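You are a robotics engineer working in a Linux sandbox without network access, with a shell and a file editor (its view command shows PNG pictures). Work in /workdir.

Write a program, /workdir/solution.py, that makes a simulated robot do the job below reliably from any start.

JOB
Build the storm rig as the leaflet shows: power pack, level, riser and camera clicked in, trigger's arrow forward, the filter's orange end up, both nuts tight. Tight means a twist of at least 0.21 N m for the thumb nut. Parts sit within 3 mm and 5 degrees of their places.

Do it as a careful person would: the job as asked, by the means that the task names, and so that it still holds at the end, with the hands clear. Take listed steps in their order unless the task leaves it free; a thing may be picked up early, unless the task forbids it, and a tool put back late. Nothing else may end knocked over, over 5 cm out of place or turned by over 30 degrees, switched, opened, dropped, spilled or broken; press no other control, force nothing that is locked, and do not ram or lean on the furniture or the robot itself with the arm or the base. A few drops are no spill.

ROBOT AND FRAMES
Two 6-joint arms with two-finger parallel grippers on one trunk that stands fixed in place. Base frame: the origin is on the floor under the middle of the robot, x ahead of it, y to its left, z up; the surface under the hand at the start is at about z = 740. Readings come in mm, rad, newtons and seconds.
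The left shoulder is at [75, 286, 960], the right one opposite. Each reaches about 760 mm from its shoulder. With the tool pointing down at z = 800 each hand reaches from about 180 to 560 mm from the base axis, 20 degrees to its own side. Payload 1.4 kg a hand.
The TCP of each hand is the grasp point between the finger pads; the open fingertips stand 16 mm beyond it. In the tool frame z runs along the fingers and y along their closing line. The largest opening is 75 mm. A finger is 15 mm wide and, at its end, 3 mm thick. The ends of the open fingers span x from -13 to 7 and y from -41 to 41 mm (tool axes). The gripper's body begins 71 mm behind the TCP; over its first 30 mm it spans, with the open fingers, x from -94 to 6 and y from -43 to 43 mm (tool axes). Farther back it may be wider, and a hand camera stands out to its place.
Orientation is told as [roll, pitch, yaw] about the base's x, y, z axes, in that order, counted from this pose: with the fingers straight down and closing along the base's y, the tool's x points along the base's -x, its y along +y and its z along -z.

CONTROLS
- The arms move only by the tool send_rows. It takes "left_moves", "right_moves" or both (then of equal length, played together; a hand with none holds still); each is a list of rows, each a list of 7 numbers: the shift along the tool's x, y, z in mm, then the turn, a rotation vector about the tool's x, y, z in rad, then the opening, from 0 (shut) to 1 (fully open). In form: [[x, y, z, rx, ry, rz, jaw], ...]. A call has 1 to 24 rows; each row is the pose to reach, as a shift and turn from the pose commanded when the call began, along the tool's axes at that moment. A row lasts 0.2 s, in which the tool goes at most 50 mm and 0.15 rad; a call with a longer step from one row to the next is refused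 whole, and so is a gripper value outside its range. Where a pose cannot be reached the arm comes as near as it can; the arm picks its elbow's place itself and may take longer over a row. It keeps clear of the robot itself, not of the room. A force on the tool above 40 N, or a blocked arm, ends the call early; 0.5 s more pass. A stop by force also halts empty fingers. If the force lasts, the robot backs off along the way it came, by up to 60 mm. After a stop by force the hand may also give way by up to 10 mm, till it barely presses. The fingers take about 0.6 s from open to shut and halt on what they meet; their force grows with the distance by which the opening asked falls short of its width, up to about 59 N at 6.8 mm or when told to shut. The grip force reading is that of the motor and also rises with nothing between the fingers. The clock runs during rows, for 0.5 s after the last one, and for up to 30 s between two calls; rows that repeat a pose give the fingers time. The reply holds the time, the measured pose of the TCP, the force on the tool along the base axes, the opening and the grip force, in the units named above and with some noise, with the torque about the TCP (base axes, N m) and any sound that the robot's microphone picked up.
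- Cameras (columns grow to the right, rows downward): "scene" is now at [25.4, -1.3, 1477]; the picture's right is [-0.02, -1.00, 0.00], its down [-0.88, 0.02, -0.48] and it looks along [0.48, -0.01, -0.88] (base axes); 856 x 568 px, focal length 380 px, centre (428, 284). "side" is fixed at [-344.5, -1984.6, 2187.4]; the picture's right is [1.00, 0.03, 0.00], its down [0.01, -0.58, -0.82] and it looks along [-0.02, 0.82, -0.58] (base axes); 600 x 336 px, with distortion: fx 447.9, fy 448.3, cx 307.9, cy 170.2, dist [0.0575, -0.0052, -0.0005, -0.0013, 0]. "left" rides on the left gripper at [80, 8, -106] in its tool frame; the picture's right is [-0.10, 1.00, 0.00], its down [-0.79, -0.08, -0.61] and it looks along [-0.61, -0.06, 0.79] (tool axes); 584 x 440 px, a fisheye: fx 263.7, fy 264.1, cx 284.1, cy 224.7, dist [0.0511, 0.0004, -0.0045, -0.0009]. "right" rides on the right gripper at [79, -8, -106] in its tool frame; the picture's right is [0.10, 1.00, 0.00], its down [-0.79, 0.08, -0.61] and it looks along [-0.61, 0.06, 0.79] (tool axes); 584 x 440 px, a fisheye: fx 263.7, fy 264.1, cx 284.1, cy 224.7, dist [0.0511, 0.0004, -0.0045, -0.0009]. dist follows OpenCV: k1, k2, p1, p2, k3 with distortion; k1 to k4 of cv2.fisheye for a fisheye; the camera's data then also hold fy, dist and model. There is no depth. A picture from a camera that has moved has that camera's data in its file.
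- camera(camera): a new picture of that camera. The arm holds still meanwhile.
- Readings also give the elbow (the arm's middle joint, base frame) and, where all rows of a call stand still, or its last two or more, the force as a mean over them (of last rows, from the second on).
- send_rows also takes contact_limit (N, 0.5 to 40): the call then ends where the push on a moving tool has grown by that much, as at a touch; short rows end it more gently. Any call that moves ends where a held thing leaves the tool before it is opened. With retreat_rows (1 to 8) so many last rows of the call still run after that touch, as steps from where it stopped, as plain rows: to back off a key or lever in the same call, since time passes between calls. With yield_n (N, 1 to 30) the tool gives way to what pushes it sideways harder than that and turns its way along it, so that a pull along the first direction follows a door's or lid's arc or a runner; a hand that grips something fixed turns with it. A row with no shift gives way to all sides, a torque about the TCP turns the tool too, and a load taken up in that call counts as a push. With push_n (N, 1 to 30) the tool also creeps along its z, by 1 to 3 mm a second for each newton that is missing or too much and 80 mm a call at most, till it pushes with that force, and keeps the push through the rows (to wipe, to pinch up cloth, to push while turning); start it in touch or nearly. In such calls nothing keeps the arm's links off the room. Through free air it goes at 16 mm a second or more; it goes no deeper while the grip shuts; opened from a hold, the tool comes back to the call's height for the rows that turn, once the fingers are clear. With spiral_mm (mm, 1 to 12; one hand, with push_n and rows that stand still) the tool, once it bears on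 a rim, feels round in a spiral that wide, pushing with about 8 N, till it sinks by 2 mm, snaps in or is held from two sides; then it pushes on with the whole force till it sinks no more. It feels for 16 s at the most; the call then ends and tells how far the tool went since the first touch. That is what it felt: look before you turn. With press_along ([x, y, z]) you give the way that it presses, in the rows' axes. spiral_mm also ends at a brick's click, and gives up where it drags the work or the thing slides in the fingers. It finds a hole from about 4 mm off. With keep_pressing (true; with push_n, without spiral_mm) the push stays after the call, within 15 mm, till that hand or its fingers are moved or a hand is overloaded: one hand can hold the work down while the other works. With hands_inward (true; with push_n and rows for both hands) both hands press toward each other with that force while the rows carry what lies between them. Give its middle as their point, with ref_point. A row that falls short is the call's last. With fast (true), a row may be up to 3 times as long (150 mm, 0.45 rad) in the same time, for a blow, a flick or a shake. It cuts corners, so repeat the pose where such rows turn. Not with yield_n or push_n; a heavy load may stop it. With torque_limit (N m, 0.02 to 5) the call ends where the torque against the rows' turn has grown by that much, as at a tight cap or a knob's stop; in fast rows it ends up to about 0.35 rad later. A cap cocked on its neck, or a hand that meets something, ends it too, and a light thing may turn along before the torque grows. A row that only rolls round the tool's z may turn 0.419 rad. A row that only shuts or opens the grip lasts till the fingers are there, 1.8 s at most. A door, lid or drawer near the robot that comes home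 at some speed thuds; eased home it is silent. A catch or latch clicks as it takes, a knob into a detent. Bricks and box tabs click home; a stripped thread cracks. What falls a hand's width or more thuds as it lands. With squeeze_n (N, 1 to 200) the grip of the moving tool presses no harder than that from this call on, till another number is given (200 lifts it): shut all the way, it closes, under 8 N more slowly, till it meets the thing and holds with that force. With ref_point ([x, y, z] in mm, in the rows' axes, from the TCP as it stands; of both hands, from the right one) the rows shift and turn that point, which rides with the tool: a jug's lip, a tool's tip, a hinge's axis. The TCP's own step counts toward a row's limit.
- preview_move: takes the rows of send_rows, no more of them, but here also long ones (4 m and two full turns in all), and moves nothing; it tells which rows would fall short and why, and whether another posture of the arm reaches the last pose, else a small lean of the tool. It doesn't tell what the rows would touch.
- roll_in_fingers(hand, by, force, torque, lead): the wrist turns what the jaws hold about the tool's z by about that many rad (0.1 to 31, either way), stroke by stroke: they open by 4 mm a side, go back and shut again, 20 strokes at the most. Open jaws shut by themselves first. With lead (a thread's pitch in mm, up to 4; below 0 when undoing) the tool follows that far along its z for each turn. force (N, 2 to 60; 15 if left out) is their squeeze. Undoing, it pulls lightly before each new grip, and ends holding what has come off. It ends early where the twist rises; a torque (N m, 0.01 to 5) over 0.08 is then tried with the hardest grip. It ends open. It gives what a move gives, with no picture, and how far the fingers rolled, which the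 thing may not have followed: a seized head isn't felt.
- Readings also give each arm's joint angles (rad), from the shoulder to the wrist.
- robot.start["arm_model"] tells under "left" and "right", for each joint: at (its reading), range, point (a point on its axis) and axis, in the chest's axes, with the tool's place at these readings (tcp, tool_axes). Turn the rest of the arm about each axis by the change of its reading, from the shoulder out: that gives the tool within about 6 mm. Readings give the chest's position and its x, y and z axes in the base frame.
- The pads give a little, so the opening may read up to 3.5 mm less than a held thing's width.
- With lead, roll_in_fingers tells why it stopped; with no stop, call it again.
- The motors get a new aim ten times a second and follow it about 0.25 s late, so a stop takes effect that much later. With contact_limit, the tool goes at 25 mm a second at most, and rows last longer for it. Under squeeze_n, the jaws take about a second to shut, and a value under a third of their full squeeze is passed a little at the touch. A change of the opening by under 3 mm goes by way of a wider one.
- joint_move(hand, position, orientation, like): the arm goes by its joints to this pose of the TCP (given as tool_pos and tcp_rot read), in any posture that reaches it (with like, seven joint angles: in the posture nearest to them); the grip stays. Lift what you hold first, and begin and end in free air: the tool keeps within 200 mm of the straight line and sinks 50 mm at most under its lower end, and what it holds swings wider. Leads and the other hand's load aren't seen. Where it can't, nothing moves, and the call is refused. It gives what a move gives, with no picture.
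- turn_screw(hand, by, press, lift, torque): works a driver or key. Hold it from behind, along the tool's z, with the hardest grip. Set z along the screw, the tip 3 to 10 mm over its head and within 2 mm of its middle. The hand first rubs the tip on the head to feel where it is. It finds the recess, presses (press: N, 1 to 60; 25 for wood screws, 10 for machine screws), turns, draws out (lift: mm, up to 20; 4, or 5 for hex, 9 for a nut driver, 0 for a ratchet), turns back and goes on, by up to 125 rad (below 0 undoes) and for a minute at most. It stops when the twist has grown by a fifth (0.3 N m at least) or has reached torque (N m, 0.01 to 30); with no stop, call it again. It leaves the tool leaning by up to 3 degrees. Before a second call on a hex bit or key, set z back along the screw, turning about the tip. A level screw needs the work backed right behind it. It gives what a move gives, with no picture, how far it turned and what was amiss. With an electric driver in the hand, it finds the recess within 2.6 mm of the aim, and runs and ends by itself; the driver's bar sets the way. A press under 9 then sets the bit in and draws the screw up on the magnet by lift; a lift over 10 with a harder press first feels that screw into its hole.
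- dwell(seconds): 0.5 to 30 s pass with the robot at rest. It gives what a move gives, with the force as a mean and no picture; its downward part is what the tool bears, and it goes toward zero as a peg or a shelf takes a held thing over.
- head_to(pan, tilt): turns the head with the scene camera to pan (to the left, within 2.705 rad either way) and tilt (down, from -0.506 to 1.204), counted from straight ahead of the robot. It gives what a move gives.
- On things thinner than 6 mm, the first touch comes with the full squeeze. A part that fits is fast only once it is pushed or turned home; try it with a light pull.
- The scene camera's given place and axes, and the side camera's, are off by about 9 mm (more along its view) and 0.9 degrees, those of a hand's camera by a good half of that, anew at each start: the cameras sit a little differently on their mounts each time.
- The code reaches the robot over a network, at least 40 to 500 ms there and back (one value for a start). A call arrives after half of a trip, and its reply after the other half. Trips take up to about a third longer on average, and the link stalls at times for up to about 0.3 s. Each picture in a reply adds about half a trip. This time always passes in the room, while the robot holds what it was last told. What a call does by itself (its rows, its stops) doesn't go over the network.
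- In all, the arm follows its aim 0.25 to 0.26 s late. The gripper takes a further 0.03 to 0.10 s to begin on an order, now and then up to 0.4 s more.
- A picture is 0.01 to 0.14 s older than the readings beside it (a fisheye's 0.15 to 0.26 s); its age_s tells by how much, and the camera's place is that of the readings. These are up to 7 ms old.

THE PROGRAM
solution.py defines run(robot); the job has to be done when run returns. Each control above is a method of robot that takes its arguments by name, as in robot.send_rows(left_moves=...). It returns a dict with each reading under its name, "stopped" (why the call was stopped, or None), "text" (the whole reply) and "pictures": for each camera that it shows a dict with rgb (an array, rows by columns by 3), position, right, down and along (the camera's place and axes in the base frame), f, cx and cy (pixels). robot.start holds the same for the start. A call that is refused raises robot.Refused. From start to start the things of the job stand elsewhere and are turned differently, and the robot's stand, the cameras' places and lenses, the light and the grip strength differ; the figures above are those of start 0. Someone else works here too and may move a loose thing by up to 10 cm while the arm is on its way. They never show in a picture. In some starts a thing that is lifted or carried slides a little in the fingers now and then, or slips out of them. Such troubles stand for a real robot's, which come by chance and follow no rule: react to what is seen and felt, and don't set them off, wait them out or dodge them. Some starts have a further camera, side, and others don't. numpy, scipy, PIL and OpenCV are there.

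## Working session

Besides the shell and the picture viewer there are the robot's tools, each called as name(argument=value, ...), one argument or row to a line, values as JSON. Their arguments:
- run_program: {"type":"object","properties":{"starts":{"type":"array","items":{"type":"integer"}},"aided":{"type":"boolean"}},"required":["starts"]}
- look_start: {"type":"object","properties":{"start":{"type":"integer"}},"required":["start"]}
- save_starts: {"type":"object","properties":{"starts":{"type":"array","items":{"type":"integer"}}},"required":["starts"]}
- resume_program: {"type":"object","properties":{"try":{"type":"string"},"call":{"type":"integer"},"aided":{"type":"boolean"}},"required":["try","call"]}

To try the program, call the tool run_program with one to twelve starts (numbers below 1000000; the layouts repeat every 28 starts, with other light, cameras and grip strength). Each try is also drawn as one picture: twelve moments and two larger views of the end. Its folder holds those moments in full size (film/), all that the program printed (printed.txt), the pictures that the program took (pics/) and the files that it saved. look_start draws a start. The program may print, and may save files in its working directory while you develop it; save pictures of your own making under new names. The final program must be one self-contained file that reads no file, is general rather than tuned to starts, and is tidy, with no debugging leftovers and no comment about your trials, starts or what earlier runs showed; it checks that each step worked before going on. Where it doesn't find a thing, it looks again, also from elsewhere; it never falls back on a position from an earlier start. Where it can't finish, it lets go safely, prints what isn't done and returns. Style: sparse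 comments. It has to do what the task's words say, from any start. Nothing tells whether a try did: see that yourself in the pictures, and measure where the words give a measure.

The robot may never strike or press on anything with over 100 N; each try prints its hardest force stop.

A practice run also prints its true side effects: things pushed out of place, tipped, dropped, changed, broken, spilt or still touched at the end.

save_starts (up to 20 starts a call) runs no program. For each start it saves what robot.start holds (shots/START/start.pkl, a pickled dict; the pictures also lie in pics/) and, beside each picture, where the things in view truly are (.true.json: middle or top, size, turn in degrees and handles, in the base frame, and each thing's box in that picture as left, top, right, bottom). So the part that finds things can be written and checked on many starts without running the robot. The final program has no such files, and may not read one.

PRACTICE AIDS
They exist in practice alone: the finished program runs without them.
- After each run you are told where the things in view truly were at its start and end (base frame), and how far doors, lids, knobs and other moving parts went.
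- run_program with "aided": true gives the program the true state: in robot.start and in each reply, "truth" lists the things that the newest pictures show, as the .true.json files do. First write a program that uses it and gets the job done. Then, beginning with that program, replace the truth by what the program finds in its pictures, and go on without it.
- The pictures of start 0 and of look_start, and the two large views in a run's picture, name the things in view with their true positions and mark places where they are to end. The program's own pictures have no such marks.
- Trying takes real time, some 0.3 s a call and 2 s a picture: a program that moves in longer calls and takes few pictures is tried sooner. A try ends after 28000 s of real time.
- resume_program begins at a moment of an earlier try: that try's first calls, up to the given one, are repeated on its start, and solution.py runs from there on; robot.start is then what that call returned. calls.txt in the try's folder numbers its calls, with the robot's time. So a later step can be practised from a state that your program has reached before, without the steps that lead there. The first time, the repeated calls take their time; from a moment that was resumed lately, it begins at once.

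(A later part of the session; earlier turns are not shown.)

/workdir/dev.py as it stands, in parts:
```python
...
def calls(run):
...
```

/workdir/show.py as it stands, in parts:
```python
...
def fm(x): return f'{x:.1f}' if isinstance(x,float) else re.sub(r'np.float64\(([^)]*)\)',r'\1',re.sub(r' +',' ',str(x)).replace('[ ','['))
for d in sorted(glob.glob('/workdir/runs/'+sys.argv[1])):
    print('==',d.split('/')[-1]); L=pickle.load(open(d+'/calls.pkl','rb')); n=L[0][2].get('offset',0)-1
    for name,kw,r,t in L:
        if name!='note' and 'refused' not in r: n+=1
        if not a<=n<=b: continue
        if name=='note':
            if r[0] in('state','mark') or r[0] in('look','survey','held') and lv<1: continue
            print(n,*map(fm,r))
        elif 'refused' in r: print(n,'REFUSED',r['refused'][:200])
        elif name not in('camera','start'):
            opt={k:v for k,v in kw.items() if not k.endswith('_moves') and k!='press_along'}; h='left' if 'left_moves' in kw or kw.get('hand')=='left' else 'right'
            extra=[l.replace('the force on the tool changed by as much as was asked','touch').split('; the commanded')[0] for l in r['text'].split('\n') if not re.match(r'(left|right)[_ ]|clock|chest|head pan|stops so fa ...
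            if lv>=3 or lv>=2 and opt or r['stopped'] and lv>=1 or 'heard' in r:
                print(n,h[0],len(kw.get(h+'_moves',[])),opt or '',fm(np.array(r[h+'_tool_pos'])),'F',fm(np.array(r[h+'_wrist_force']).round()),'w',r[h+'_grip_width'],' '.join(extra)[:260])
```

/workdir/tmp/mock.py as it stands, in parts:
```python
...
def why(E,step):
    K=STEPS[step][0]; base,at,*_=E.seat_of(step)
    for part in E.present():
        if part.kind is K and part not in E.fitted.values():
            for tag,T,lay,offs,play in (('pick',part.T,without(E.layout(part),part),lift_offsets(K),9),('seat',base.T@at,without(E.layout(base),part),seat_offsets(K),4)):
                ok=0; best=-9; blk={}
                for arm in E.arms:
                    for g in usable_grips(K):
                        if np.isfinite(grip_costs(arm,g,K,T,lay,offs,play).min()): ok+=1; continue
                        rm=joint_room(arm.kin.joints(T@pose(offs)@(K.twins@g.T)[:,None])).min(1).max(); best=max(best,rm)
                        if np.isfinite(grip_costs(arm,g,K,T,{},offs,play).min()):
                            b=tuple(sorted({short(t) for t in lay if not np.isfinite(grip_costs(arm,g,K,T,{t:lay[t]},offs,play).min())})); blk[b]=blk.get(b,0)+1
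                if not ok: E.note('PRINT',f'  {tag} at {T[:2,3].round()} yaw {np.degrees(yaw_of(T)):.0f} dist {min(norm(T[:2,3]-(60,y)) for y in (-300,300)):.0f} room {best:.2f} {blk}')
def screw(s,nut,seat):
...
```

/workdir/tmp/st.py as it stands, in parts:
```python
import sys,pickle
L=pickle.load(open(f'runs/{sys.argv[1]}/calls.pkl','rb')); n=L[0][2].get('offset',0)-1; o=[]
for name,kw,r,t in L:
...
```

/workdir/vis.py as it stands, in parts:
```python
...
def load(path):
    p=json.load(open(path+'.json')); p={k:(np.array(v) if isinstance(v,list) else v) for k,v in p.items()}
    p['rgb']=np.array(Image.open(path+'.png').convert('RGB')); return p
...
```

```bash
cd /workdir; python show.py '033_start1[3-7]' 0 | grep -v "aimed\|lowered\|^[0-9]* seen\|guesses" | cut -c1-190 | tr '\n' '\n' | awk '{printf "%s\n",$0}' | sed 's/PRINT Setback: /!/' | head -230
```

```text
== 033_start13
28 CASE square dark filter
38 DROP square dark filter [408.5 -595.5 874.1]
39 r 1  [383.7 -608.1 908.3] F [1. -2. 1.] w 75.1 heard: thud, thud
40 r 18  [78.2 -535.4 1006.6] F [-0. -2. 1.] w 75.1 heard: thud
50 decide square dark filter [(0.13, 83), (0.06, 90), (0.12, 14), (0.1, 75), (0.01, 90), (-0.01, 9), (0.08, 92), (0.1, 90), (-0.02, 11)]
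60 decide square dark filter [(0.19, 95), (0.03, 90), (-0.03, 3), (0.0, 9), (-0.04, 4)]
77 decide square dark filter [(0.12, 84), (0.0, 90), (0.0, 90), (0.02, 90), (-0.02, 4), (-0.02, 1), (-0.0, 8)]
88 decide square dark filter [(0.28, 82), (0.31, 90), (0.05, 90), (0.12, 90), (-0.04, 25), (-0.03, 90), (0.01, 90), (0.0, 1), (0.05, 92), (0.1, 90), (0.03, 0)]
96 decide square dark filter [(0.12, 90), (0.02, 90), (-0.04, 1), (-0.01, 87), (0.02, 90), (-0.02, 7), (0.32, 84), (0.08, 90), (-0.04, 1)]
96 RETRIEVED False [447.9 -259.3 826.9] 93 ([586.0, -925.0, 1.0], 90, -30.0)
96 !no square dark filter is in sight.
132 RETRIEVED False [447.9 -259.3 826.9] 93 ([586.0, -925.0, 1.0], 90, -30.0)
132 !no square dark filter is in sight.
145 decide square dark filter [(0.13, 89), (0.0, 90), (0.02, 90), (0.05, 90), (0.01, 2), (0.0, 4), (-0.01, 2)]
159 decide square dark filter [(0.13, 90), (0.0, 90), (-0.03, 90), (0.02, 90), (-0.05, 1), (-0.05, 1), (-0.04, 7)]
177 decide square dark filter [(0.46, 93), (0.51, 90), (0.15, 94), (0.02, 90), (0.08, 91), (0.07, 90), (0.01, 17), (-0.04, 12)]
177 RETRIEVED True [476.2 -312.9 750.9] 90 ([586.0, -925.0, 1.0], 90, -30.0)
177 aside silver camera 0.0
194 step 8 square dark filter right 180.0 6.6 True
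196 !the square dark filter does not stand as expected.
206 decide square dark filter [(0.2, 93), (0.0, 90), (0.14, 91), (0.15, 90), (0.2, 85), (0.04, 90), (0.17, 91), (0.01, 90), (-0.05, 91), (0.14, 86), (0.0, 90), (-0.05, 90)]
217 decide square dark filter [(0.1, 84), (0.01, 90), (0.07, 90), (0.05, 90), (-0.03, 91), (0.02, 90), (-0.05, 90), (0.0, 90), (-0.05, 90), (0.1, 83), (0.02, 90), (-0.05, 90)]
231 decide square dark filter [(0.14, 91), (0.04, 90), (-0.05, 90), (-0.04, 94), (0.13, 85)]
252 decide square dark filter [(0.08, 90), (0.0, 90), (-0.01, 90), (0.04, 90), (-0.05, 90), (-0.05, 90), (-0.03, 82)]
254 RETRIEVED False [595.6 -336.4 777.4] 90 ([586.0, -925.0, 1.0], 90, -30.0)
254 !no square dark filter is in sight.
263 decide square dark filter [(0.18, 85), (0.06, 90), (0.07, 90), (0.0, 90), (-0.05, 90), (-0.05, 90), (0.18, 88), (0.03, 90), (-0.05, 90)]
269 decide square dark filter [(0.13, 87), (0.03, 90), (-0.04, 86), (-0.05, 90)]
295 RETRIEVED False [617.5 -304.4 759.9] 85 ([586.0, -925.0, 1.0], 90, -30.0)
295 !no square dark filter is in sight.
295 CASEFAIL square dark filter 267 ('too many setbacks',)
296 END False [617.5 -304.4 759.9] 85 ([586.0, -925.0, 1.0], 90, -30.0)
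296 CASE round weight
307 DROP round weight [419.4 309.1 829.7]
318 decide round weight [(0.9, 1), (0.95, 0), (0.3, 66), (0.13, 90), (0.19, 58), (0.09, 90), (0.9, 1), (0.95, 0), (0.21, 85), (0.09, 90), (-0.05, 0), (0.9, 1), (0.95, 0), (0.22, 97), (0.14, 
318 RETRIEVED True [419.8 309.9 748. ] 0 ([414.0, 301.0, 748.0], 0, -71.0)
318 step 2 round weight left 0.0 0.0 False
325 FINE
333 CASEOK round weight 37
333 END True [447.7 319.5 748. ] 0 ([444.0, 311.0, 748.0], 0, -73.0)
333 CASE rain roof
341 NOSPOT
351 step 12 rain roof left 0.0 0.0 False
358 FINE
365 CASEOK rain roof 32
365 END True [407.7 151.6 752.1] 0 ([402.0, 143.0, 752.0], 0, 15.0)
365 CASE filter holder
375 DROP filter holder [500. -305.7 878.8]
376 r 1  [484.7 -314.6 924.2] F [2. 0. 0.] w 75.1 heard: thud
385 decide filter holder [(0.5, 90), (0.55, 90), (0.48, 88), (0.53, 90), (0.06, 7), (0.05, 0), (0.48, 88), (0.53, 90), (0.5, 90), (0.55, 90), (0.13, 85), (0.16, 90), (0.19, 96), (0.36, 90), 
385 RETRIEVED True [621.1 -264. 751.5] 90 ([613.0, -274.0, 751.0], 90, -63.0)
385 step 7 filter holder right 39.0 6.9 True
394 pass filter holder left [504.5 26.5 888.2] 6.9 True
407 FINE
416 CASEOK filter holder 51
416 END True [323.3 327.2 781.6] 0 ([319.0, 319.0, 781.0], 0, -78.0)
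== 033_start14
28 CASE square dark filter
37 DROP square dark filter [433.9 78.4 876.5]
50 decide square dark filter [(0.92, 90), (0.97, 90), (0.92, 90), (0.97, 90), (0.92, 86), (0.97, 90), (0.92, 86), (0.97, 90), (-0.05, 2), (0.92, 90), (0.97, 90), (-0.05, 2)]
50 RETRIEVED True [390.9 194.2 742. ] 90 ([396.0, 198.0, 744.0], 86, 8.0)
50 aside rain roof None
50 !there is no way to bring a square dark filter to its place.
53 aside rain roof None
53 !there is no way to bring a square dark filter to its place.
54 !there is no way to bring a square dark filter to its place.
55 !there is no way to bring a square dark filter to its place.
56 !there is no way to bring a square dark filter to its place.
56 CASEFAIL square dark filter 28 ('too many setbacks',)
56 END True [390.9 194.2 742. ] 90 ([396.0, 198.0, 744.0], 86, 8.0)
56 CASE bubble level
66 DROP bubble level [517.1 45. 788.3]
81 decide bubble level [(0.71, 89), (0.74, 90), (0.35, 61), (0.43, 62), (0.38, 170), (0.44, 180), (0.69, 89), (0.74, 90), (0.35, 68), (0.36, 62), (0.32, 173), (0.4, 180), (0.7, 89), (0.74, 9
81 RETRIEVED True [592.1 73.5 752.5] 90 ([596.0, 77.0, 753.0], 90, 110.0)
81 step 0 bubble level left 28.0 23.6 True
93 down 62
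101 !the bubble level did not stay as it was set down.
114 decide bubble level [(0.58, 93), (0.6, 90), (0.38, 65), (0.37, 62), (0.18, 90), (0.22, 90), (0.53, 88), (0.59, 90), (0.32, 62), (0.26, 62), (0.21, 13), (0.21, 0), (0.23, 64), (0.32, 62),
114 RETRIEVED True [307.7 64.5 752.5] 90 ([312.0, 67.0, 753.0], 90, -15.0)
114 step 0 bubble level left 20.0 5.5 False
119 !the bubble level does not stand as expected.
134 decide bubble level [(0.68, 89), (0.74, 90), (0.15, 102), (0.13, 90), (0.22, 51), (0.26, 62), (0.69, 89), (0.74, 90), (0.32, 62), (0.28, 62), (0.42, 176), (0.47, 180), (0.68, 89), (0.74,
134 RETRIEVED True [278.4 -25.4 752.5] 90 ([283.0, -22.0, 753.0], 90, -16.0)
134 step 0 bubble level left 10.0 7.9 False
145 FINE
153 CASEOK bubble level 97
153 END True [280. -28.2 750.5] 81 ([286.0, -24.0, 753.0], 90, -18.0)
153 CASE filter holder
164 DROP filter holder [326.8 -632.1 843.3]
175 decide filter holder [(0.64, 84), (0.69, 90), (0.64, 84), (0.69, 90), (0.46, 95), (0.5, 90), (0.64, 84), (0.69, 90), (0.46, 95), (0.5, 90), (0.07, 176), (0.05, 180), (0.64, 84), (0.69, 9
175 RETRIEVED True [433.4 -578.7 760.5] 90 ([441.0, -575.0, 756.0], 84, 139.0)
175 step 7 filter holder right 19.0 7.8 True
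178 !the filter holder does not stand as expected.
188 decide filter holder [(0.44, 96), (0.5, 90), (0.45, 96), (0.45, 90), (0.64, 84), (0.64, 84), (0.7, 90), (0.64, 84), (0.46, 94), (0.5, 90), (0.64, 84), (0.65, 84), (0.7, 90), (0.39, 82), 
188 RETRIEVED True [434.2 -579.8 760.5] 90 ([441.0, -575.0, 756.0], 84, 139.0)
188 step 7 filter holder right 10.0 9.3 True
196 pass filter holder left [462.1 16.4 793.3] 9.3 True
211 FINE
222 CASEOK filter holder 69
222 END True [482.3 95.4 781.6] 0 ([486.0, 99.0, 781.0], 0, 49.0)
222 CASE round weight
239 DROP round weight [334.5 66.9 849.1]
254 decide round weight [(0.9, 1), (0.95, 0), (0.29, 90), (0.27, 90), (0.25, 76), (0.16, 90), (0.9, 1), (0.95, 0), (0.18, 78), (0.1, 90), (-0.05, 7), (0.9, 1), (0.95, 0), (0.26, 87), (0.16, 
254 RETRIEVED True [312.1 69.4 748. ] 0 ([316.0, 72.0, 748.0], 0, 172.0)
254 step 2 round weight left 0.0 0.0 False
265 FINE
275 CASEOK round weight 53
275 END True [309.5 66.7 748. ] 0 ([314.0, 69.0, 748.0], 0, 36.0)
== 033_start15
32 CASE tall graduated filter
44 DROP tall graduated filter [294.6 -590.2 853.6]
54 decide tall graduated filter [(0.57, 90), (0.62, 90), (0.02, 1), (0.57, 90), (0.62, 90), (0.02, 1), (0.57, 90), (0.62, 90), (0.11, 10)]
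54 RETRIEVED True [274.7 -682.1 742. ] 90 ([296.0, -674.0, 741.0], 90, -40.0)
54 step 9 tall graduated filter right 180.0 6.2 True
63 tip down [[243.3 -655.8 740.7]
 [299.6 -704.9 746.9]]
64 pushed [[251.6 -663.7 740.2]
 [307.8 -713.2 744. ]]
65 rolled [[252.6 -666.3 739.5]
 [308.7 -716. 737. ]]
68 pass tall graduated filter left [329.7 -164. 883.8] 6.2 True
83 FINE
83 !there is no room for the hand at the tall graduated filter.
84 FINE
84 !there is no room for the hand at the tall graduated filter.
85 FINE
85 !there is no room for the hand at the tall graduated filter.
86 !there is no room for the hand at the tall graduated filter.
87 !there is no room for the hand at the tall graduated filter.
87 CASEFAIL tall graduated filter 55 ('too many setbacks',)
87 !there is no room for the hand at the tall graduated filter.
87 !there is no room for the hand at the tall graduated filter.
94 END True [59.5 547.4 952.6] 11 ([328.0, -90.0, 755.0], 98, -155.0)
94 CASE bubble level
99 CASEFAIL bubble level 5 ('the bubble level does not stand as expected',)
101 END True [292.5 -120.6 749.3] 0 ([307.0, -112.0, 750.0], 0, 72.0)
101 CASE camera riser
109 DROP camera riser [331. -551.4 858.9]
119 decide camera riser [(0.69, 80), (0.74, 76), (0.7, 81), (0.75, 81), (0.26, 83), (0.23, 76), (0.69, 80), (0.74, 76), (0.7, 81), (0.75, 81), (0.14, 169), (0.14, 180), (0.7, 81), (0.75, 81)
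119 RETRIEVED True [390.6 -564.6 763.9] 81 ([408.0, -555.0, 764.0], 81, 139.0)
119 step 4 camera riser right 43.0 6.2 True
129 pass camera riser left [445. 54.2 800.2] 6.2 True
142 FINE
151 CASEOK camera riser 50
151 END True [338.7 396.7 766. ] 0 ([351.0, 405.0, 766.0], 0, -73.0)
151 CASE rain roof
159 NOSPOT
169 step 12 rain roof left 0.0 0.0 False
176 FINE
185 CASEOK rain roof 34
185 END True [353.8 183.7 752.1] 0 ([367.0, 191.0, 752.0], 0, 88.0)
== 033_start16
29 CASE tall graduated filter
38 DROP tall graduated filter [484. -597.9 870.3]
39 r 1  [483.9 -565.7 919.2] F [-2. 0. -1.] w 75.0 heard: thud
48 decide tall graduated filter [(0.52, 91), (0.64, 90), (-0.01, 5), (0.51, 91), (0.63, 90), (-0.05, 2), (0.51, 91), (0.64, 90), (-0.05, 2)]
48 RETRIEVED True [587.1 -594.4 742. ] 90 ([588.0, -587.0, 741.0], 90, 158.0)
48 !there is no way to bring a tall graduated filter to its place.
50 !there is no way to bring a tall graduated filter to its place.
51 !there is no way to bring a tall graduated filter to its place.
52 !there is no way to bring a tall graduated filter to its place.
53 !there is no way to bring a tall graduated filter to its place.
53 CASEFAIL tall graduated filter 24 ('too many setbacks',)
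53 END True [587.1 -594.4 742. ] 90 ([588.0, -587.0, 741.0], 90, 158.0)
53 CASE round weight
66 DROP round weight [462.3 424.3 814.1]
77 decide round weight [(0.84, 2), (0.89, 0), (0.17, 85), (0.09, 90), (-0.03, 0), (0.85, 2), (0.9, 0), (0.17, 99), (0.12, 90), (-0.04, 3), (0.84, 2), (0.9, 0), (0.2, 92), (0.13, 90), (-0.03,
77 RETRIEVED True [460.6 414.7 748. ] 0 ([462.0, 422.0, 748.0], 0, -44.0)
77 step 2 round weight left 0.0 1.0 False
85 FINE
93 CASEOK round weight 40
93 END True [566.9 355.4 748. ] 0 ([568.0, 362.0, 748.0], 0, 75.0)
93 CASE filter holder
106 DROP filter holder [456.5 -592.2 884.3]
107 r 1  [463.8 -566.3 930.2] F [2. -1. 0.] w 75.0 heard: thud, thud
108 r 16  [76.7 -534.1 1005.7] F [1. -2. 2.] w 75.0 heard: thud
116 decide filter holder [(0.11, 88), (0.08, 90), (0.11, 178), (0.18, 180), (0.13, 92), (0.13, 90), (0.08, 175), (0.08, 180), (0.08, 86), (0.06, 90), (0.04, 90), (0.05, 90), (0.05, 90), (0.0
126 decide filter holder [(0.2, 98), (0.19, 90), (0.18, 92), (0.25, 90), (0.27, 175), (0.33, 180), (0.21, 91), (0.23, 90), (0.1, 3), (0.12, 0), (0.11, 86), (0.1, 90), (0.1, 88), (0.16, 90), 
156 decide filter holder [(0.1, 1), (0.15, 0), (0.14, 180), (0.18, 180), (0.13, 99), (0.16, 90), (0.06, 176), (0.07, 180), (0.1, 101), (0.08, 90), (0.04, 4), (0.08, 0), (0.06, 179), (0.06, 1
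164 decide filter holder [(0.09, 176), (0.12, 180), (0.05, 4), (0.11, 0), (0.03, 92), (0.07, 90), (0.07, 4), (0.15, 0), (0.06, 176), (0.15, 180), (0.03, 89), (0.11, 90), (0.0, 92), (0.01, 90
166 RETRIEVED False [138.8 -598. 789.1] 176 ([540.0, -1443.0, 11.0], 90, -10.0)
166 !no filter holder is in sight.
177 decide filter holder [(0.17, 81), (0.04, 90), (0.16, 91), (0.06, 90), (0.12, 6), (0.06, 0), (0.05, 16), (-0.02, 90), (0.02, 90), (-0.02, 90), (0.01, 90), (0.07, 11), (0.07, 0), (0.07, 17
183 decide filter holder [(0.08, 176), (0.25, 180), (0.06, 2), (0.1, 0), (0.03, 5), (0.05, 0), (0.09, 89), (0.13, 90), (0.09, 89), (0.1, 90), (0.06, 178), (0.14, 180), (0.12, 90), (0.21, 90)
189 decide filter holder [(0.23, 178), (0.21, 180), (0.12, 13), (0.21, 0), (0.16, 5), (0.26, 0), (0.06, 7), (0.06, 6)]
199 decide filter holder [(0.14, 89), (0.13, 90), (0.23, 178), (0.1, 180), (0.11, 21), (0.11, 0), (0.11, 180), (0.14, 180), (0.13, 78), (0.06, 90), (0.07, 91), (0.09, 90), (0.11, 179), (0.07
212 decide filter holder [(0.13, 91), (0.18, 90), (0.12, 173), (0.16, 180), (0.15, 88), (0.13, 90), (0.01, 92), (0.06, 90), (-0.0, 88), (0.02, 90), (0.0, 179), (0.05, 180), (0.05, 1), (0.09,
227 decide filter holder [(0.07, 90), (0.12, 90), (0.03, 90), (0.1, 90), (-0.04, 1), (0.08, 1), (0.09, 0), (0.14, 91), (0.15, 90), (0.07, 85), (0.08, 90), (0.07, 82), (0.05, 90), (0.06, 88),
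235 RETRIEVED False [354.6 -453.7 802.2] 90 ([540.0, -1443.0, 11.0], 90, -10.0)
235 !no filter holder is in sight.
251 decide filter holder [(0.17, 179), (0.18, 180), (0.19, 170), (0.15, 180), (0.15, 1), (0.19, 0), (0.09, 100), (0.13, 90), (-0.04, 0), (0.04, 74), (0.04, 90), (-0.01, 14), (-0.0, 89), (0.0
261 decide filter holder [(0.16, 16), (0.09, 0), (0.07, 90), (0.12, 90), (0.04, 90), (0.09, 90), (0.01, 0), (0.01, 0)]
279 decide filter holder [(0.15, 170), (0.06, 180), (0.12, 10), (0.09, 0), (0.14, 89), (0.15, 90), (0.04, 179), (0.06, 180), (0.1, 12), (0.08, 0), (0.01, 16), (0.12, 102), (0.07, 90), (0.05,
290 RETRIEVED False [144.3 -496.6 781.8] 170 ([540.0, -1443.0, 11.0], 90, -10.0)
290 !no filter holder is in sight.
317 decide filter holder [(0.07, 174), (0.11, 180), (0.08, 177), (0.12, 180), (0.09, 4), (0.12, 0), (0.09, 178), (0.08, 180), (0.08, 3), (0.09, 0), (0.1, 91), (0.15, 90), (0.04, 93), (0.05, 
323 decide filter holder [(0.04, 15), (0.04, 0), (0.12, 94), (0.06, 90), (0.13, 92), (0.07, 90), (0.08, 180), (0.13, 180), (0.02, 100), (0.05, 90), (0.05, 89), (0.06, 90), (0.28, 90), (0.19,
329 decide filter holder [(0.06, 172), (0.11, 180), (0.14, 91), (0.18, 90), (0.09, 4), (0.1, 0), (0.07, 3), (0.08, 0), (0.05, 176), (0.07, 180), (0.02, 91), (0.1, 90), (0.11, 177), (0.15, 18
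342 RETRIEVED False [108.7 -650.4 782.2] 175 ([540.0, -1443.0, 11.0], 90, -10.0)
342 !no filter holder is in sight.
353 decide filter holder [(0.15, 176), (0.09, 180), (0.24, 89), (0.16, 90), (0.23, 89), (0.16, 90), (0.09, 10), (0.03, 0), (0.06, 93), (0.01, 90), (-0.02, 14), (-0.01, 90), (0.05, 90), (-0.0
360 decide filter holder [(0.13, 84), (0.02, 90), (0.13, 89), (0.02, 90), (0.1, 9), (0.07, 0), (-0.02, 8), (0.19, 9), (0.11, 0), (0.1, 166), (0.0, 180), (0.14, 5), (0.12, 0), (0.13, 74), (0.
368 decide filter holder [(0.17, 91), (0.21, 90), (0.11, 94), (0.15, 90), (0.1, 177), (0.15, 180), (0.02, 90), (0.08, 90), (0.22, 93), (0.22, 90), (-0.01, 2), (0.18, 15), (0.06, 2), (0.13, 0
379 decide filter holder [(0.14, 91), (0.21, 90), (0.11, 89), (0.16, 90), (0.09, 6), (0.0, 0), (0.03, 13)]
389 decide filter holder [(0.07, 178), (0.13, 180), (0.06, 89), (0.08, 90), (0.11, 88), (0.04, 90), (0.1, 95), (0.15, 90), (0.08, 89), (0.14, 90), (0.06, 93), (0.16, 90), (0.04, 90), (0.1, 9
396 decide filter holder [(0.12, 93), (0.15, 90), (0.01, 90), (0.06, 90), (0.3, 92), (0.1, 90), (0.07, 172), (0.04, 180), (0.07, 94), (0.06, 90), (0.04, 88), (0.03, 90), (0.19, 164), (0.08, 
404 decide filter holder [(0.11, 93), (0.1, 90), (0.11, 91), (0.11, 90), (0.06, 173), (0.1, 180), (0.13, 92), (0.17, 90), (0.07, 2), (0.1, 0), (0.05, 170), (0.06, 180), (0.01, 90), (0.08, 90
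421 decide filter holder [(0.29, 90), (0.32, 90), (0.25, 89), (0.33, 90), (0.1, 90), (0.09, 90), (0.11, 176), (0.1, 180), (0.09, 93), (0.09, 90), (0.08, 1), (0.09, 0), (0.08, 92), (0.07, 90)
423 RETRIEVED False [375.3 -489.9 779.2] 90 ([540.0, -1443.0, 11.0], 90, -10.0)
423 !no filter holder is in sight.
423 CASEFAIL filter holder 330 ('too many setbacks',)
424 END False [375.3 -489.9 779.2] 90 ([540.0, -1443.0, 11.0], 90, -10.0)
424 SKIP bubble level
== 033_start17
27 CASE square dark filter
41 DROP square dark filter [501.6 -684.8 820.8]
52 decide square dark filter [(0.92, 90), (0.97, 90), (0.92, 90), (0.97, 90), (-0.02, 16), (0.92, 90), (0.97, 90), (0.1, 6), (0.92, 90), (0.97, 90), (0.1, 7)]
52 RETRIEVED True [499.6 -643.1 742. ] 90 ([501.0, -643.0, 741.0], 90, 47.0)
52 step 8 square dark filter right 163.0 9.9 True
63 tip down [[530.3 -613.4 744.2]
 [478.7 -667.5 750.4]]
64 pushed [[523.7 -623.3 741.8]
 [471.7 -677.3 745.3]]
65 rolled [[522. -624.1 742.5]
 [470.1 -678.1 739.9]]
68 pass square dark filter left [352.8 -98. 780. ] 9.9 True
80 FINE
80 !there is no room for the hand at the square dark filter.
81 FINE
```

```bash
cd /workdir && cat > tmp/sd.py <<'E'
"""compact drop log: python tmp/sd.py RUNGLOB"""
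import sys,glob,pickle,numpy as np
def sh(n): return n.split()[-2][:4] if 'filter' in n and 'holder' not in n else n.split()[-1][:5]
def v(x): return '('+','.join(f'{a:.0f}' for a in x)+')'
for d in sorted(glob.glob('/workdir/runs/'+sys.argv[1])):
    L=pickle.load(open(d+'/calls.pkl','rb')); n=L[0][2].get('offset',0)-1; out='== '+d.split('/')[-1]; last=''; best=0
    for name,kw,r,t in L:
        if name!='note':
            n+='refused' not in r; continue
        k=r[0]; s=''
        if k=='CASE': s=f'\n{n} {sh(r[1])}'
        if k=='DROP': s=f'DROP{v(r[2])}'
        if k=='decide': best=max([o[0] for o in r[2]],default=0)
        if k in('RETRIEVED','END'): s=f'{n}{k[0]}'+(f'{best:.2f}' if k!='END' else '')+(f'{v(r[2])}{r[3]}' if r[1] else '-')+(f'/{v(r[4][0])}{r[4][1]}' if r[4] else '')
        if k=='step': s=f'{sh(r[2]) if len(sys.argv)>2 else ""}{r[3][0]}{r[4]:.0f}[{r[5]:.0f}]'
        if k=='pass': s=f'{n}PASS{r[2][0]}'
        if k=='down': s=f'>{r[1]}'
        if k in('aside','drag'): s=k+'-'+sh(r[1])+'X'*(r[2] is None)
        if k=='tip down': s='flush'
        if k in('FINE','CASEOK','CASEFAIL','NOSPOT'): s=k.replace('CASE','')
        if k=='CRASH': s='CRASH '+str(r[1])[-300:]
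        if k in('witness','slid'): s=f'{n}{k}{v(r[1])}'
        if k=='PRINT': s='!'+' '.join(r[1].replace('Setback: ','').replace('the ','').split())[:48]
        if s and s!=last: out+=' '+(f'{n}' if s[0]=='!' else '')+s
        last=s or last
    print(out)
E
python tmp/sd.py '033_start1[78]'; python tmp/sd.py '033_start2*'; cat tmp/a.txt tmp/b.txt | grep -c " ok "; grep -h FAIL tmp/a.txt tmp/b.txt | cut -c1-150
```

```text
== 033_start17 
27 dark DROP(502,-685,821) 52R0.97(500,-643,742)90/(501,-643,741)90 r163[10] flush 68PASSl FINE 80!there is no room for hand at square dark filter. FINE 81!there is no room for hand at square dark filter. FINE 82!there is no room for hand at square dark filter. FAIL 84!there is no room for hand at square dark filter. 90E(76,527,964)2/(347,-74,748)102 
90 camer NOSPOT r10[1] FINE OK 127E(503,-372,788)0/(504,-372,788)0 
127 roof NOSPOT l0[0] FINE OK 164E(434,265,752)0/(437,263,752)0 
164 post NOSPOT l30[2] FINE OK 210E(601,273,847)0/(605,270,847)0
== 033_start18 
29 grad DROP(456,-644,859) 49R0.82(442,-624,755)76/(460,-618,753)76 49!there is no way to bring a tall graduated filter FAIL 54E(442,-624,755)76/(460,-618,753)76 
54 trigg FAIL 57E(488,-492,755)0/(506,-485,755)0 
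57 pack DROP(299,-556,822) 79R0.79(291,-550,760)0/(309,-543,760)0 r20[2] FINE OK 95E(282,-521,760)0/(299,-516,760)0 
95 camer NOSPOT r10[0] FINE OK 127E(530,-373,788)0/(546,-365,788)0
== 033_start20 
33 grad DROP(274,-329,872) 56R0.54(320,-350,742)90/(343,-347,741)90 r163[6] flush 69PASSl FINE 84!there is no room for hand at tall graduated filt FINE 85!there is no room for hand at tall graduated filt FINE 86!there is no room for hand at tall graduated filt FAIL 88!there is no room for hand at tall graduated filt 95E(64,533,956)2/(480,-132,758)69 
95 post DROP(402,420,883) 122R0.55(262,336,739)93/(476,343,751)90 122!there is no way to bring a roof post to its plac FAIL 127E(262,336,739)93/(476,343,751)90 
127 weigh DROP(416,497,802) 150R0.91(418,505,748)0/(432,508,748)0 l0[0] FINE OK 166E(531,233,748)0/(549,238,748)0 
166 riser DROP(272,-308,821) 191R0.66(236,-310,769)76/(262,-308,769)75 r41[8] 199PASSl FINE OK 220E(354,513,766)0/(370,517,766)0
== 033_start21 
32 dark DROP(305,-658,831) 50R0.94(318,-610,742)90/(321,-614,741)90 r163[7] flush 65PASSl FINE 77!there is no room for hand at square dark filter. FINE 78!there is no room for hand at square dark filter. FINE 79!there is no room for hand at square dark filter. FAIL 81!there is no room for hand at square dark filter. 88E(73,528,961)4/(463,-145,754)88 
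88 holde DROP(488,-580,864) 106R0.67(478,-508,751)90/(483,-513,751)90 r7[8] 113PASSl FINE OK 135E(537,330,782)0/(547,324,781)0 
135 weigh DROP(450,386,831) 158R0.93(438,386,748)0/(448,380,748)0 l20[1] FINE OK 174E(570,134,748)0/(578,125,748)0 
174 level DROP(293,42,815) 200R0.72(270,31,750)180/(279,25,749)180 r4[13] 209PASSl FINE OK 231E(440,400,749)0/(450,392,750)0
== 033_start22 
25 grad DROP(471,-99,858) 50R0.50(592,-57,750)90/(590,-65,749)90 50!there is no way to bring a tall graduated filter aside-level aside-nutX 72!there is no way to bring a tall graduated filter r81[11] 84PASSl FINE 97!there is no room for hand at tall graduated filt FAIL 97!there is no room for hand at tall graduated filt 105E(87,527,954)6/(423,-60,743)89 
105 nut DROP(280,-584,829) 154R0.20-/(293,-155,747)0 154!no thumb nut is in sight. 188R0.55(297,-151,756)0/(293,-155,747)0 l0[2] FINE OK 205E(530,287,747)0/(532,279,747)0 
205 pack DROP(257,-392,843) 257R0.77(246,-379,760)0/(239,-382,760)0 r0[0] FINE OK 272E(282,-115,760)0/(278,-118,760)0 
272 level DROP(301,-542,795) 329R0.66(358,-567,750)180/(347,-570,749)180 r0[13] 337PASSl FINE OK 359E(418,290,749)0/(419,286,750)0
== 033_start23 
29 dark DROP(510,-494,840) 52R0.89(517,-511,742)90/(522,-508,741)90 52!there is no way to bring a square dark filter to FAIL 57E(517,-511,742)90/(522,-508,741)90 
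57 pack DROP(351,-596,860) 77R0.71(375,-636,760)90/(379,-632,759)90 drag-pack 83!power pack does not stand as expected. 93R0.82(375,-635,760)90/(379,-632,759)90 drag-pack 128!power pack does not stand as expected. 137R0.84(361,-610,760)90/(367,-604,759)90 drag-pack aside-holde r4[12] 195PASSl 206!left hand met something on its way. >90 r46[10] >0 r0[1] FINE OK 249E(294,-598,760)0/(299,-593,760)0 
249 holde DROP(496,-596,863) 268R0.61(500,-576,751)90/(506,-571,753)89 r48[11] 272!filter holder does not stand as expected. 282R0.64(500,-576,751)90/(506,-571,753)89 r48[13] 287!filter holder does not stand as expected. 297R0.61(500,-577,751)90/(506,-571,753)89 r41[14] 301!filter holder does not stand as expected. 310R0.60(500,-576,751)90/(506,-571,753)89 r48[18] 316!filter holder does not stand as expected. 325R0.59(500,-576,751)90/(506,-571,753)89 r48[17] 330!filter holder does not stand as expected. FAIL 332E(501,-579,751)90/(506,-571,753)89 
332 camer DROP(438,-336,876) 357R0.78(505,-305,788)0/(510,-300,788)0 r30[0] 359!silver camera does not stand as expected. r0[2] FINE 372!silver camera slipped out of fingers. 384R0.74(428,-305,788)0/(432,-300,788)0 r10[3] FINE OK 405E(473,-306,788)0/(478,-301,788)0
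== 033_start24 
29 grad DROP(338,-603,888) 114R0.14-/(571,-903,1)90 114!no tall graduated filter is in sight. 181R0.16-/(571,-903,1)90 181!no tall graduated filter is in sight. 239R0.33-/(571,-903,1)90 239!no tall graduated filter is in sight. 290R0.23-/(571,-903,1)90 290!no tall graduated filter is in sight. 338R0.18-/(571,-903,1)90 338!no tall graduated filter is in sight. FAIL 340E-/(571,-903,1)90 
340 nut DROP(304,135,792) 362R0.91(318,152,747)0/(325,157,747)0 l0[1] FINE OK 379E(461,455,747)0/(465,461,747)0 
379 trigg DROP(447,-588,859) 402R0.77(384,-595,757)90/(399,-589,757)90 r52[23] >37 r37[6] >0 l0[0] FINE OK 451E(304,450,755)0/(307,455,755)0 
451 riser DROP(390,-288,831) 501R0.77-/(124,-265,24)81 501!no camera riser is in sight. 546R0.12-/(124,-265,24)81 546!no camera riser is in sight. 580R0.12-/(124,-265,24)81 580!no camera riser is in sight. 618R0.14-/(124,-265,24)81 618!no camera riser is in sight. 653R0.14-/(124,-265,24)81 653!no camera riser is in sight. FAIL 654E-/(124,-265,24)81
== 033_start25 
26 dark DROP(256,-583,879) 92R0.23-/(265,-621,1)90 92!no square dark filter is in sight. 139R0.18-/(265,-621,1)90 139!no square dark filter is in sight. 185R0.12-/(265,-621,1)90 185!no square dark filter is in sight. 232R0.10-/(265,-621,1)90 232!no square dark filter is in sight. 283R0.34-/(265,-621,1)90 283!no square dark filter is in sight. FAIL 285E-/(265,-621,1)90 
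285 weigh DROP(503,131,809) 313R0.96(502,137,748)0/(509,138,748)0 r38[1] FINE OK 331E(267,-618,748)0/(276,-615,748)0 
331 nut DROP(355,382,795) 354R0.88(353,363,747)180/(361,365,747)180 l39[10] 362PASSr FINE OK 387E(390,-631,747)0/(398,-628,747)0 
387 post DROP(442,68,908) 418R0.59(380,60,748)90/(388,47,748)90 r21[7] 422!roof post does not stand as expected. 436R0.55(383,42,739)90/(388,47,748)90 436!there is no way to bring a roof post to its plac FAIL 441E(383,42,739)90/(388,47,748)90
106
PACK 4 90 s0 L20 [544. -49.] FAIL !there is no way to bring a power  !there is no way to bring a power  !there is no way to bring a power  78s
PACK 4 90 s2 L20 [590.   4.] FAIL !there is no way to bring a power  !there is no way to bring a power  !there is no way to bring a power  69s
PACK 5 90 s1 L7 [ 542. -111.] FAIL !there is no way to bring a power  !there is no way to bring a power  !there is no way to bring a power  41s
PACK 5 90 s2 L15 [626.  61.] FAIL !there is no way to bring a power  !there is no way to bring a power  !there is no way to bring a power  28s
CAMERA 4 90 s2 L20 [ 490. -229.] FAIL !there is no way to bring a silver !there is no way to bring a silver !there is no way to bring a silver 87s
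```

```bash
cd /workdir && cat tmp/v.py; python show.py 033_start23 1 268 302 | grep "look" | cut -c1-150; python show.py 033_start25 1 400 436 | grep -v "^[0-9]* [lr] " | cut -c1-260;  python show.py 033_start20 0 105 122 | cut -c1-300
```

```text
"""python tmp/v.py RUN call[:span] ... : held part and base, as believed after the look"""
exec(open('dev.py').read())
ims=[]
for a in sys.argv[2:]:
    n,span=(list(map(int,a.split(':')))+[0])[:2]
    E,arm,r=moment(sys.argv[1],n)
    if arm.held:
        step=max([s for s in range(len(STEPS)) if STEPS[s][0] is arm.held.kind and s not in E.fitted][:1]); base=E.seat_of(step).base
        v,seen=E.look(arm,base); E.see_held(v,arm,True); ts=[arm.held,base]
    else:
        v,seen=E.look(arm); t=min(E.present(),key=lambda t:t.shape.distance(apply(inv(t.T),arm.T[None,:3,3]))[0]); ts=[t]
    ims.append(closeup(E,v,ts[0],span or None,500,n,ts)); print(n,TR)
sheet(ims,min(3,len(ims)))
268 look stan0.68/1 hold0.65/1 filt0.89/1 pack0.58/1 filt0.69/1
270 look ?stan0.23/9 filt0.92/2 hold0.50/10 !filt0.30/4
272 look stan0.52/17 !filt0.38/3 !hold0.30/2 filt0.57/6
277 look stan0.61/4 pack0.46/2 filt0.82/1
279 look pack0.49/1 hold0.65/0 came0.78/1 stan0.67/3 filt0.94/1 trig0.54/1 filt0.93/2
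282 look !stan0.42/5 filt0.95/6 hold0.60/3 !pack0.44/4 filt0.87/4 FOUND pack 3mm 180deg
284 look ?stan0.29/22 filt0.83/4 hold0.47/9 !filt0.30/4
287 look stan0.54/20 filt0.80/22 !hold0.29/3 filt0.69/4
292 look came0.78/2 stan0.68/2 filt0.86/1
294 look stan0.49/7 filt0.98/4 hold0.57/0 pack0.67/1 filt0.74/3
297 look hold0.63/3 stan0.63/1 filt0.94/1 filt0.92/1
299 look stan0.49/1 filt0.93/1 hold0.52/7 filt0.77/5
301 look stan0.47/13 !filt0.24/8 !hold0.23/2 filt0.47/6
== 033_start25
400 survey plat0.92/0 roof0.97/3 leaf0.88/16 rise0.79/1 nut0.92/2 nut0.94/1 leve0.67/0 trig0.88/4 came0.88/2 pack0.81/1 weig0.96/0 weig0.98/2 hold0.91/2
403 look came0.84/0 pack0.83/2
403 guesses [571.4 -91.3 780.6] [(0.6, [617.0, -4.0, 861.0], 89), (0.49, [612.0, 11.0, 789.0], 90), (0.39, [583.0, -100.0, 771.0], 90)]
407 look !post0.14/10 plat0.80/0
409 look plat0.75/3 !post0.30/6 came0.85/1 !pack0.44/0
409 decide roof post [(0.22, 91), (0.07, 90), (0.21, 81), (0.09, 90), (0.33, 91), (0.29, 90), (-0.05, 0), (0.13, 86), (0.08, 90), (-0.05, 0)]
411 look roof1.00/1 plat0.80/0 stan0.66/2 pack0.83/0 post0.79/1
411 guesses [442.3 69.3 750. ] [(0.56, [379.0, 52.0, 732.0], 93), (0.14, [619.0, 25.0, 748.0], 90), (0.0, [455.0, 316.0, 846.0], 4)]
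416 look plat0.81/3 post0.68/9 roof0.80/1 pack0.77/4 nut0.85/1
418 look plat0.82/3 roof0.88/1 !post0.11/3 stan0.82/3 pack0.78/0 post0.92/2
418 decide roof post [(0.37, 94), (0.59, 90), (0.14, 90), (0.19, 90), (-0.01, 4), (0.3, 99), (0.34, 90), (0.01, 3), (0.28, 101), (0.28, 90), (0.13, 14)]
418 RETRIEVED True [380.5 60.2 748. ] 90 ([388.0, 47.0, 748.0], 90, -69.0)
418 step 10 roof post right 21.0 7.3 True
420 look plat0.75/4 roof0.95/2 post0.55/2 stan0.80/1 pack0.78/6 post0.93/0
422 look plat0.67/2 !post0.36/1 roof0.93/1 stan0.79/1 pack0.79/4 post0.95/0
422 PRINT Setback: the roof post does not stand as expected.
425 survey plat0.92/0 roof0.97/4 leaf0.88/16 rise0.81/1 nut0.92/2 nut0.94/1 leve0.64/0 trig0.87/4 came0.89/2 pack0.81/1 weig0.96/0 weig0.98/2 hold0.92/2
429 look plat0.80/1 roof0.91/2 pack0.80/5 nut0.88/1
429 guesses [381.7 28. 748.8] [(0.75, [383.0, 39.0, 740.0], 91), (0.74, [391.0, 40.0, 742.0], 91), (0.73, [371.0, 34.0, 741.0], 87)]
434 look roof0.88/2 plat0.84/1 post0.66/4 nut0.88/0
436 look roof0.98/0 plat0.92/2 !post0.15/9 stan0.88/0 nut0.80/2 pack0.71/1 post0.97/1
436 decide roof post [(0.55, 90), (0.34, 90), (0.48, 91), (0.33, 90), (0.46, 90), (0.33, 90), (0.29, 79), (0.25, 90), (0.38, 89), (0.34, 99), (0.54, 90), (0.34, 90)]
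436 RETRIEVED True [382.8 41.9 738.7] 90 ([388.0, 47.0, 748.0], 90, -69.0)
436 PRINT Setback: there is no way to bring a roof post to its place.
== 033_start20
105 DROP roof post [401.8 420.4 882.5]
112 guesses [450.4 340.5 746.8] [(0.31, [449.0, 335.0, 733.0], 94), (0.28, [443.0, 350.0, 739.0], 95), (0.26, [412.0, 437.0, 808.0], 88)]
114 guesses [402.3 420.8 750. ] [(0.83, [261.0, 337.0, 743.0], 91), (0.73, [481.0, 337.0, 708.0], 87), (0.47, [483.0, 338.0, 706.0], 90)]
122 decide roof post [(0.55, 93), (0.14, 90), (0.5, 91), (0.14, 90), (0.38, 92), (0.43, 90), (0.08, 16), (0.32, 89), (0.23, 90), (0.25, 90), (0.22, 90), (-0.04, 8)]
122 RETRIEVED True [262.3 336.5 738.8] 93 ([476.0, 343.0, 751.0], 90, 9.0)
122 PRINT Setback: there is no way to bring a roof post to its place.
```

```bash
cd /workdir && ls && wc -l src/*
```

```text
dev.py
kin.py
mk.py
mkres.py
mv0.py
pics
rec.py
runs
shots
show.py
solution.py
src
src_026
src_029
start0
tmp
vis.py
   115 src/a_geo.py
   201 src/b_shape.py
   167 src/c_parts.py
   282 src/d_view.py
   119 src/e_arm.py
   134 src/f_belief.py
   543 src/g_plan.py
   389 src/h_eyes.py
   135 src/i_hands.py
   399 src/j_skills.py
   402 src/k_job.py
  2886 total
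```

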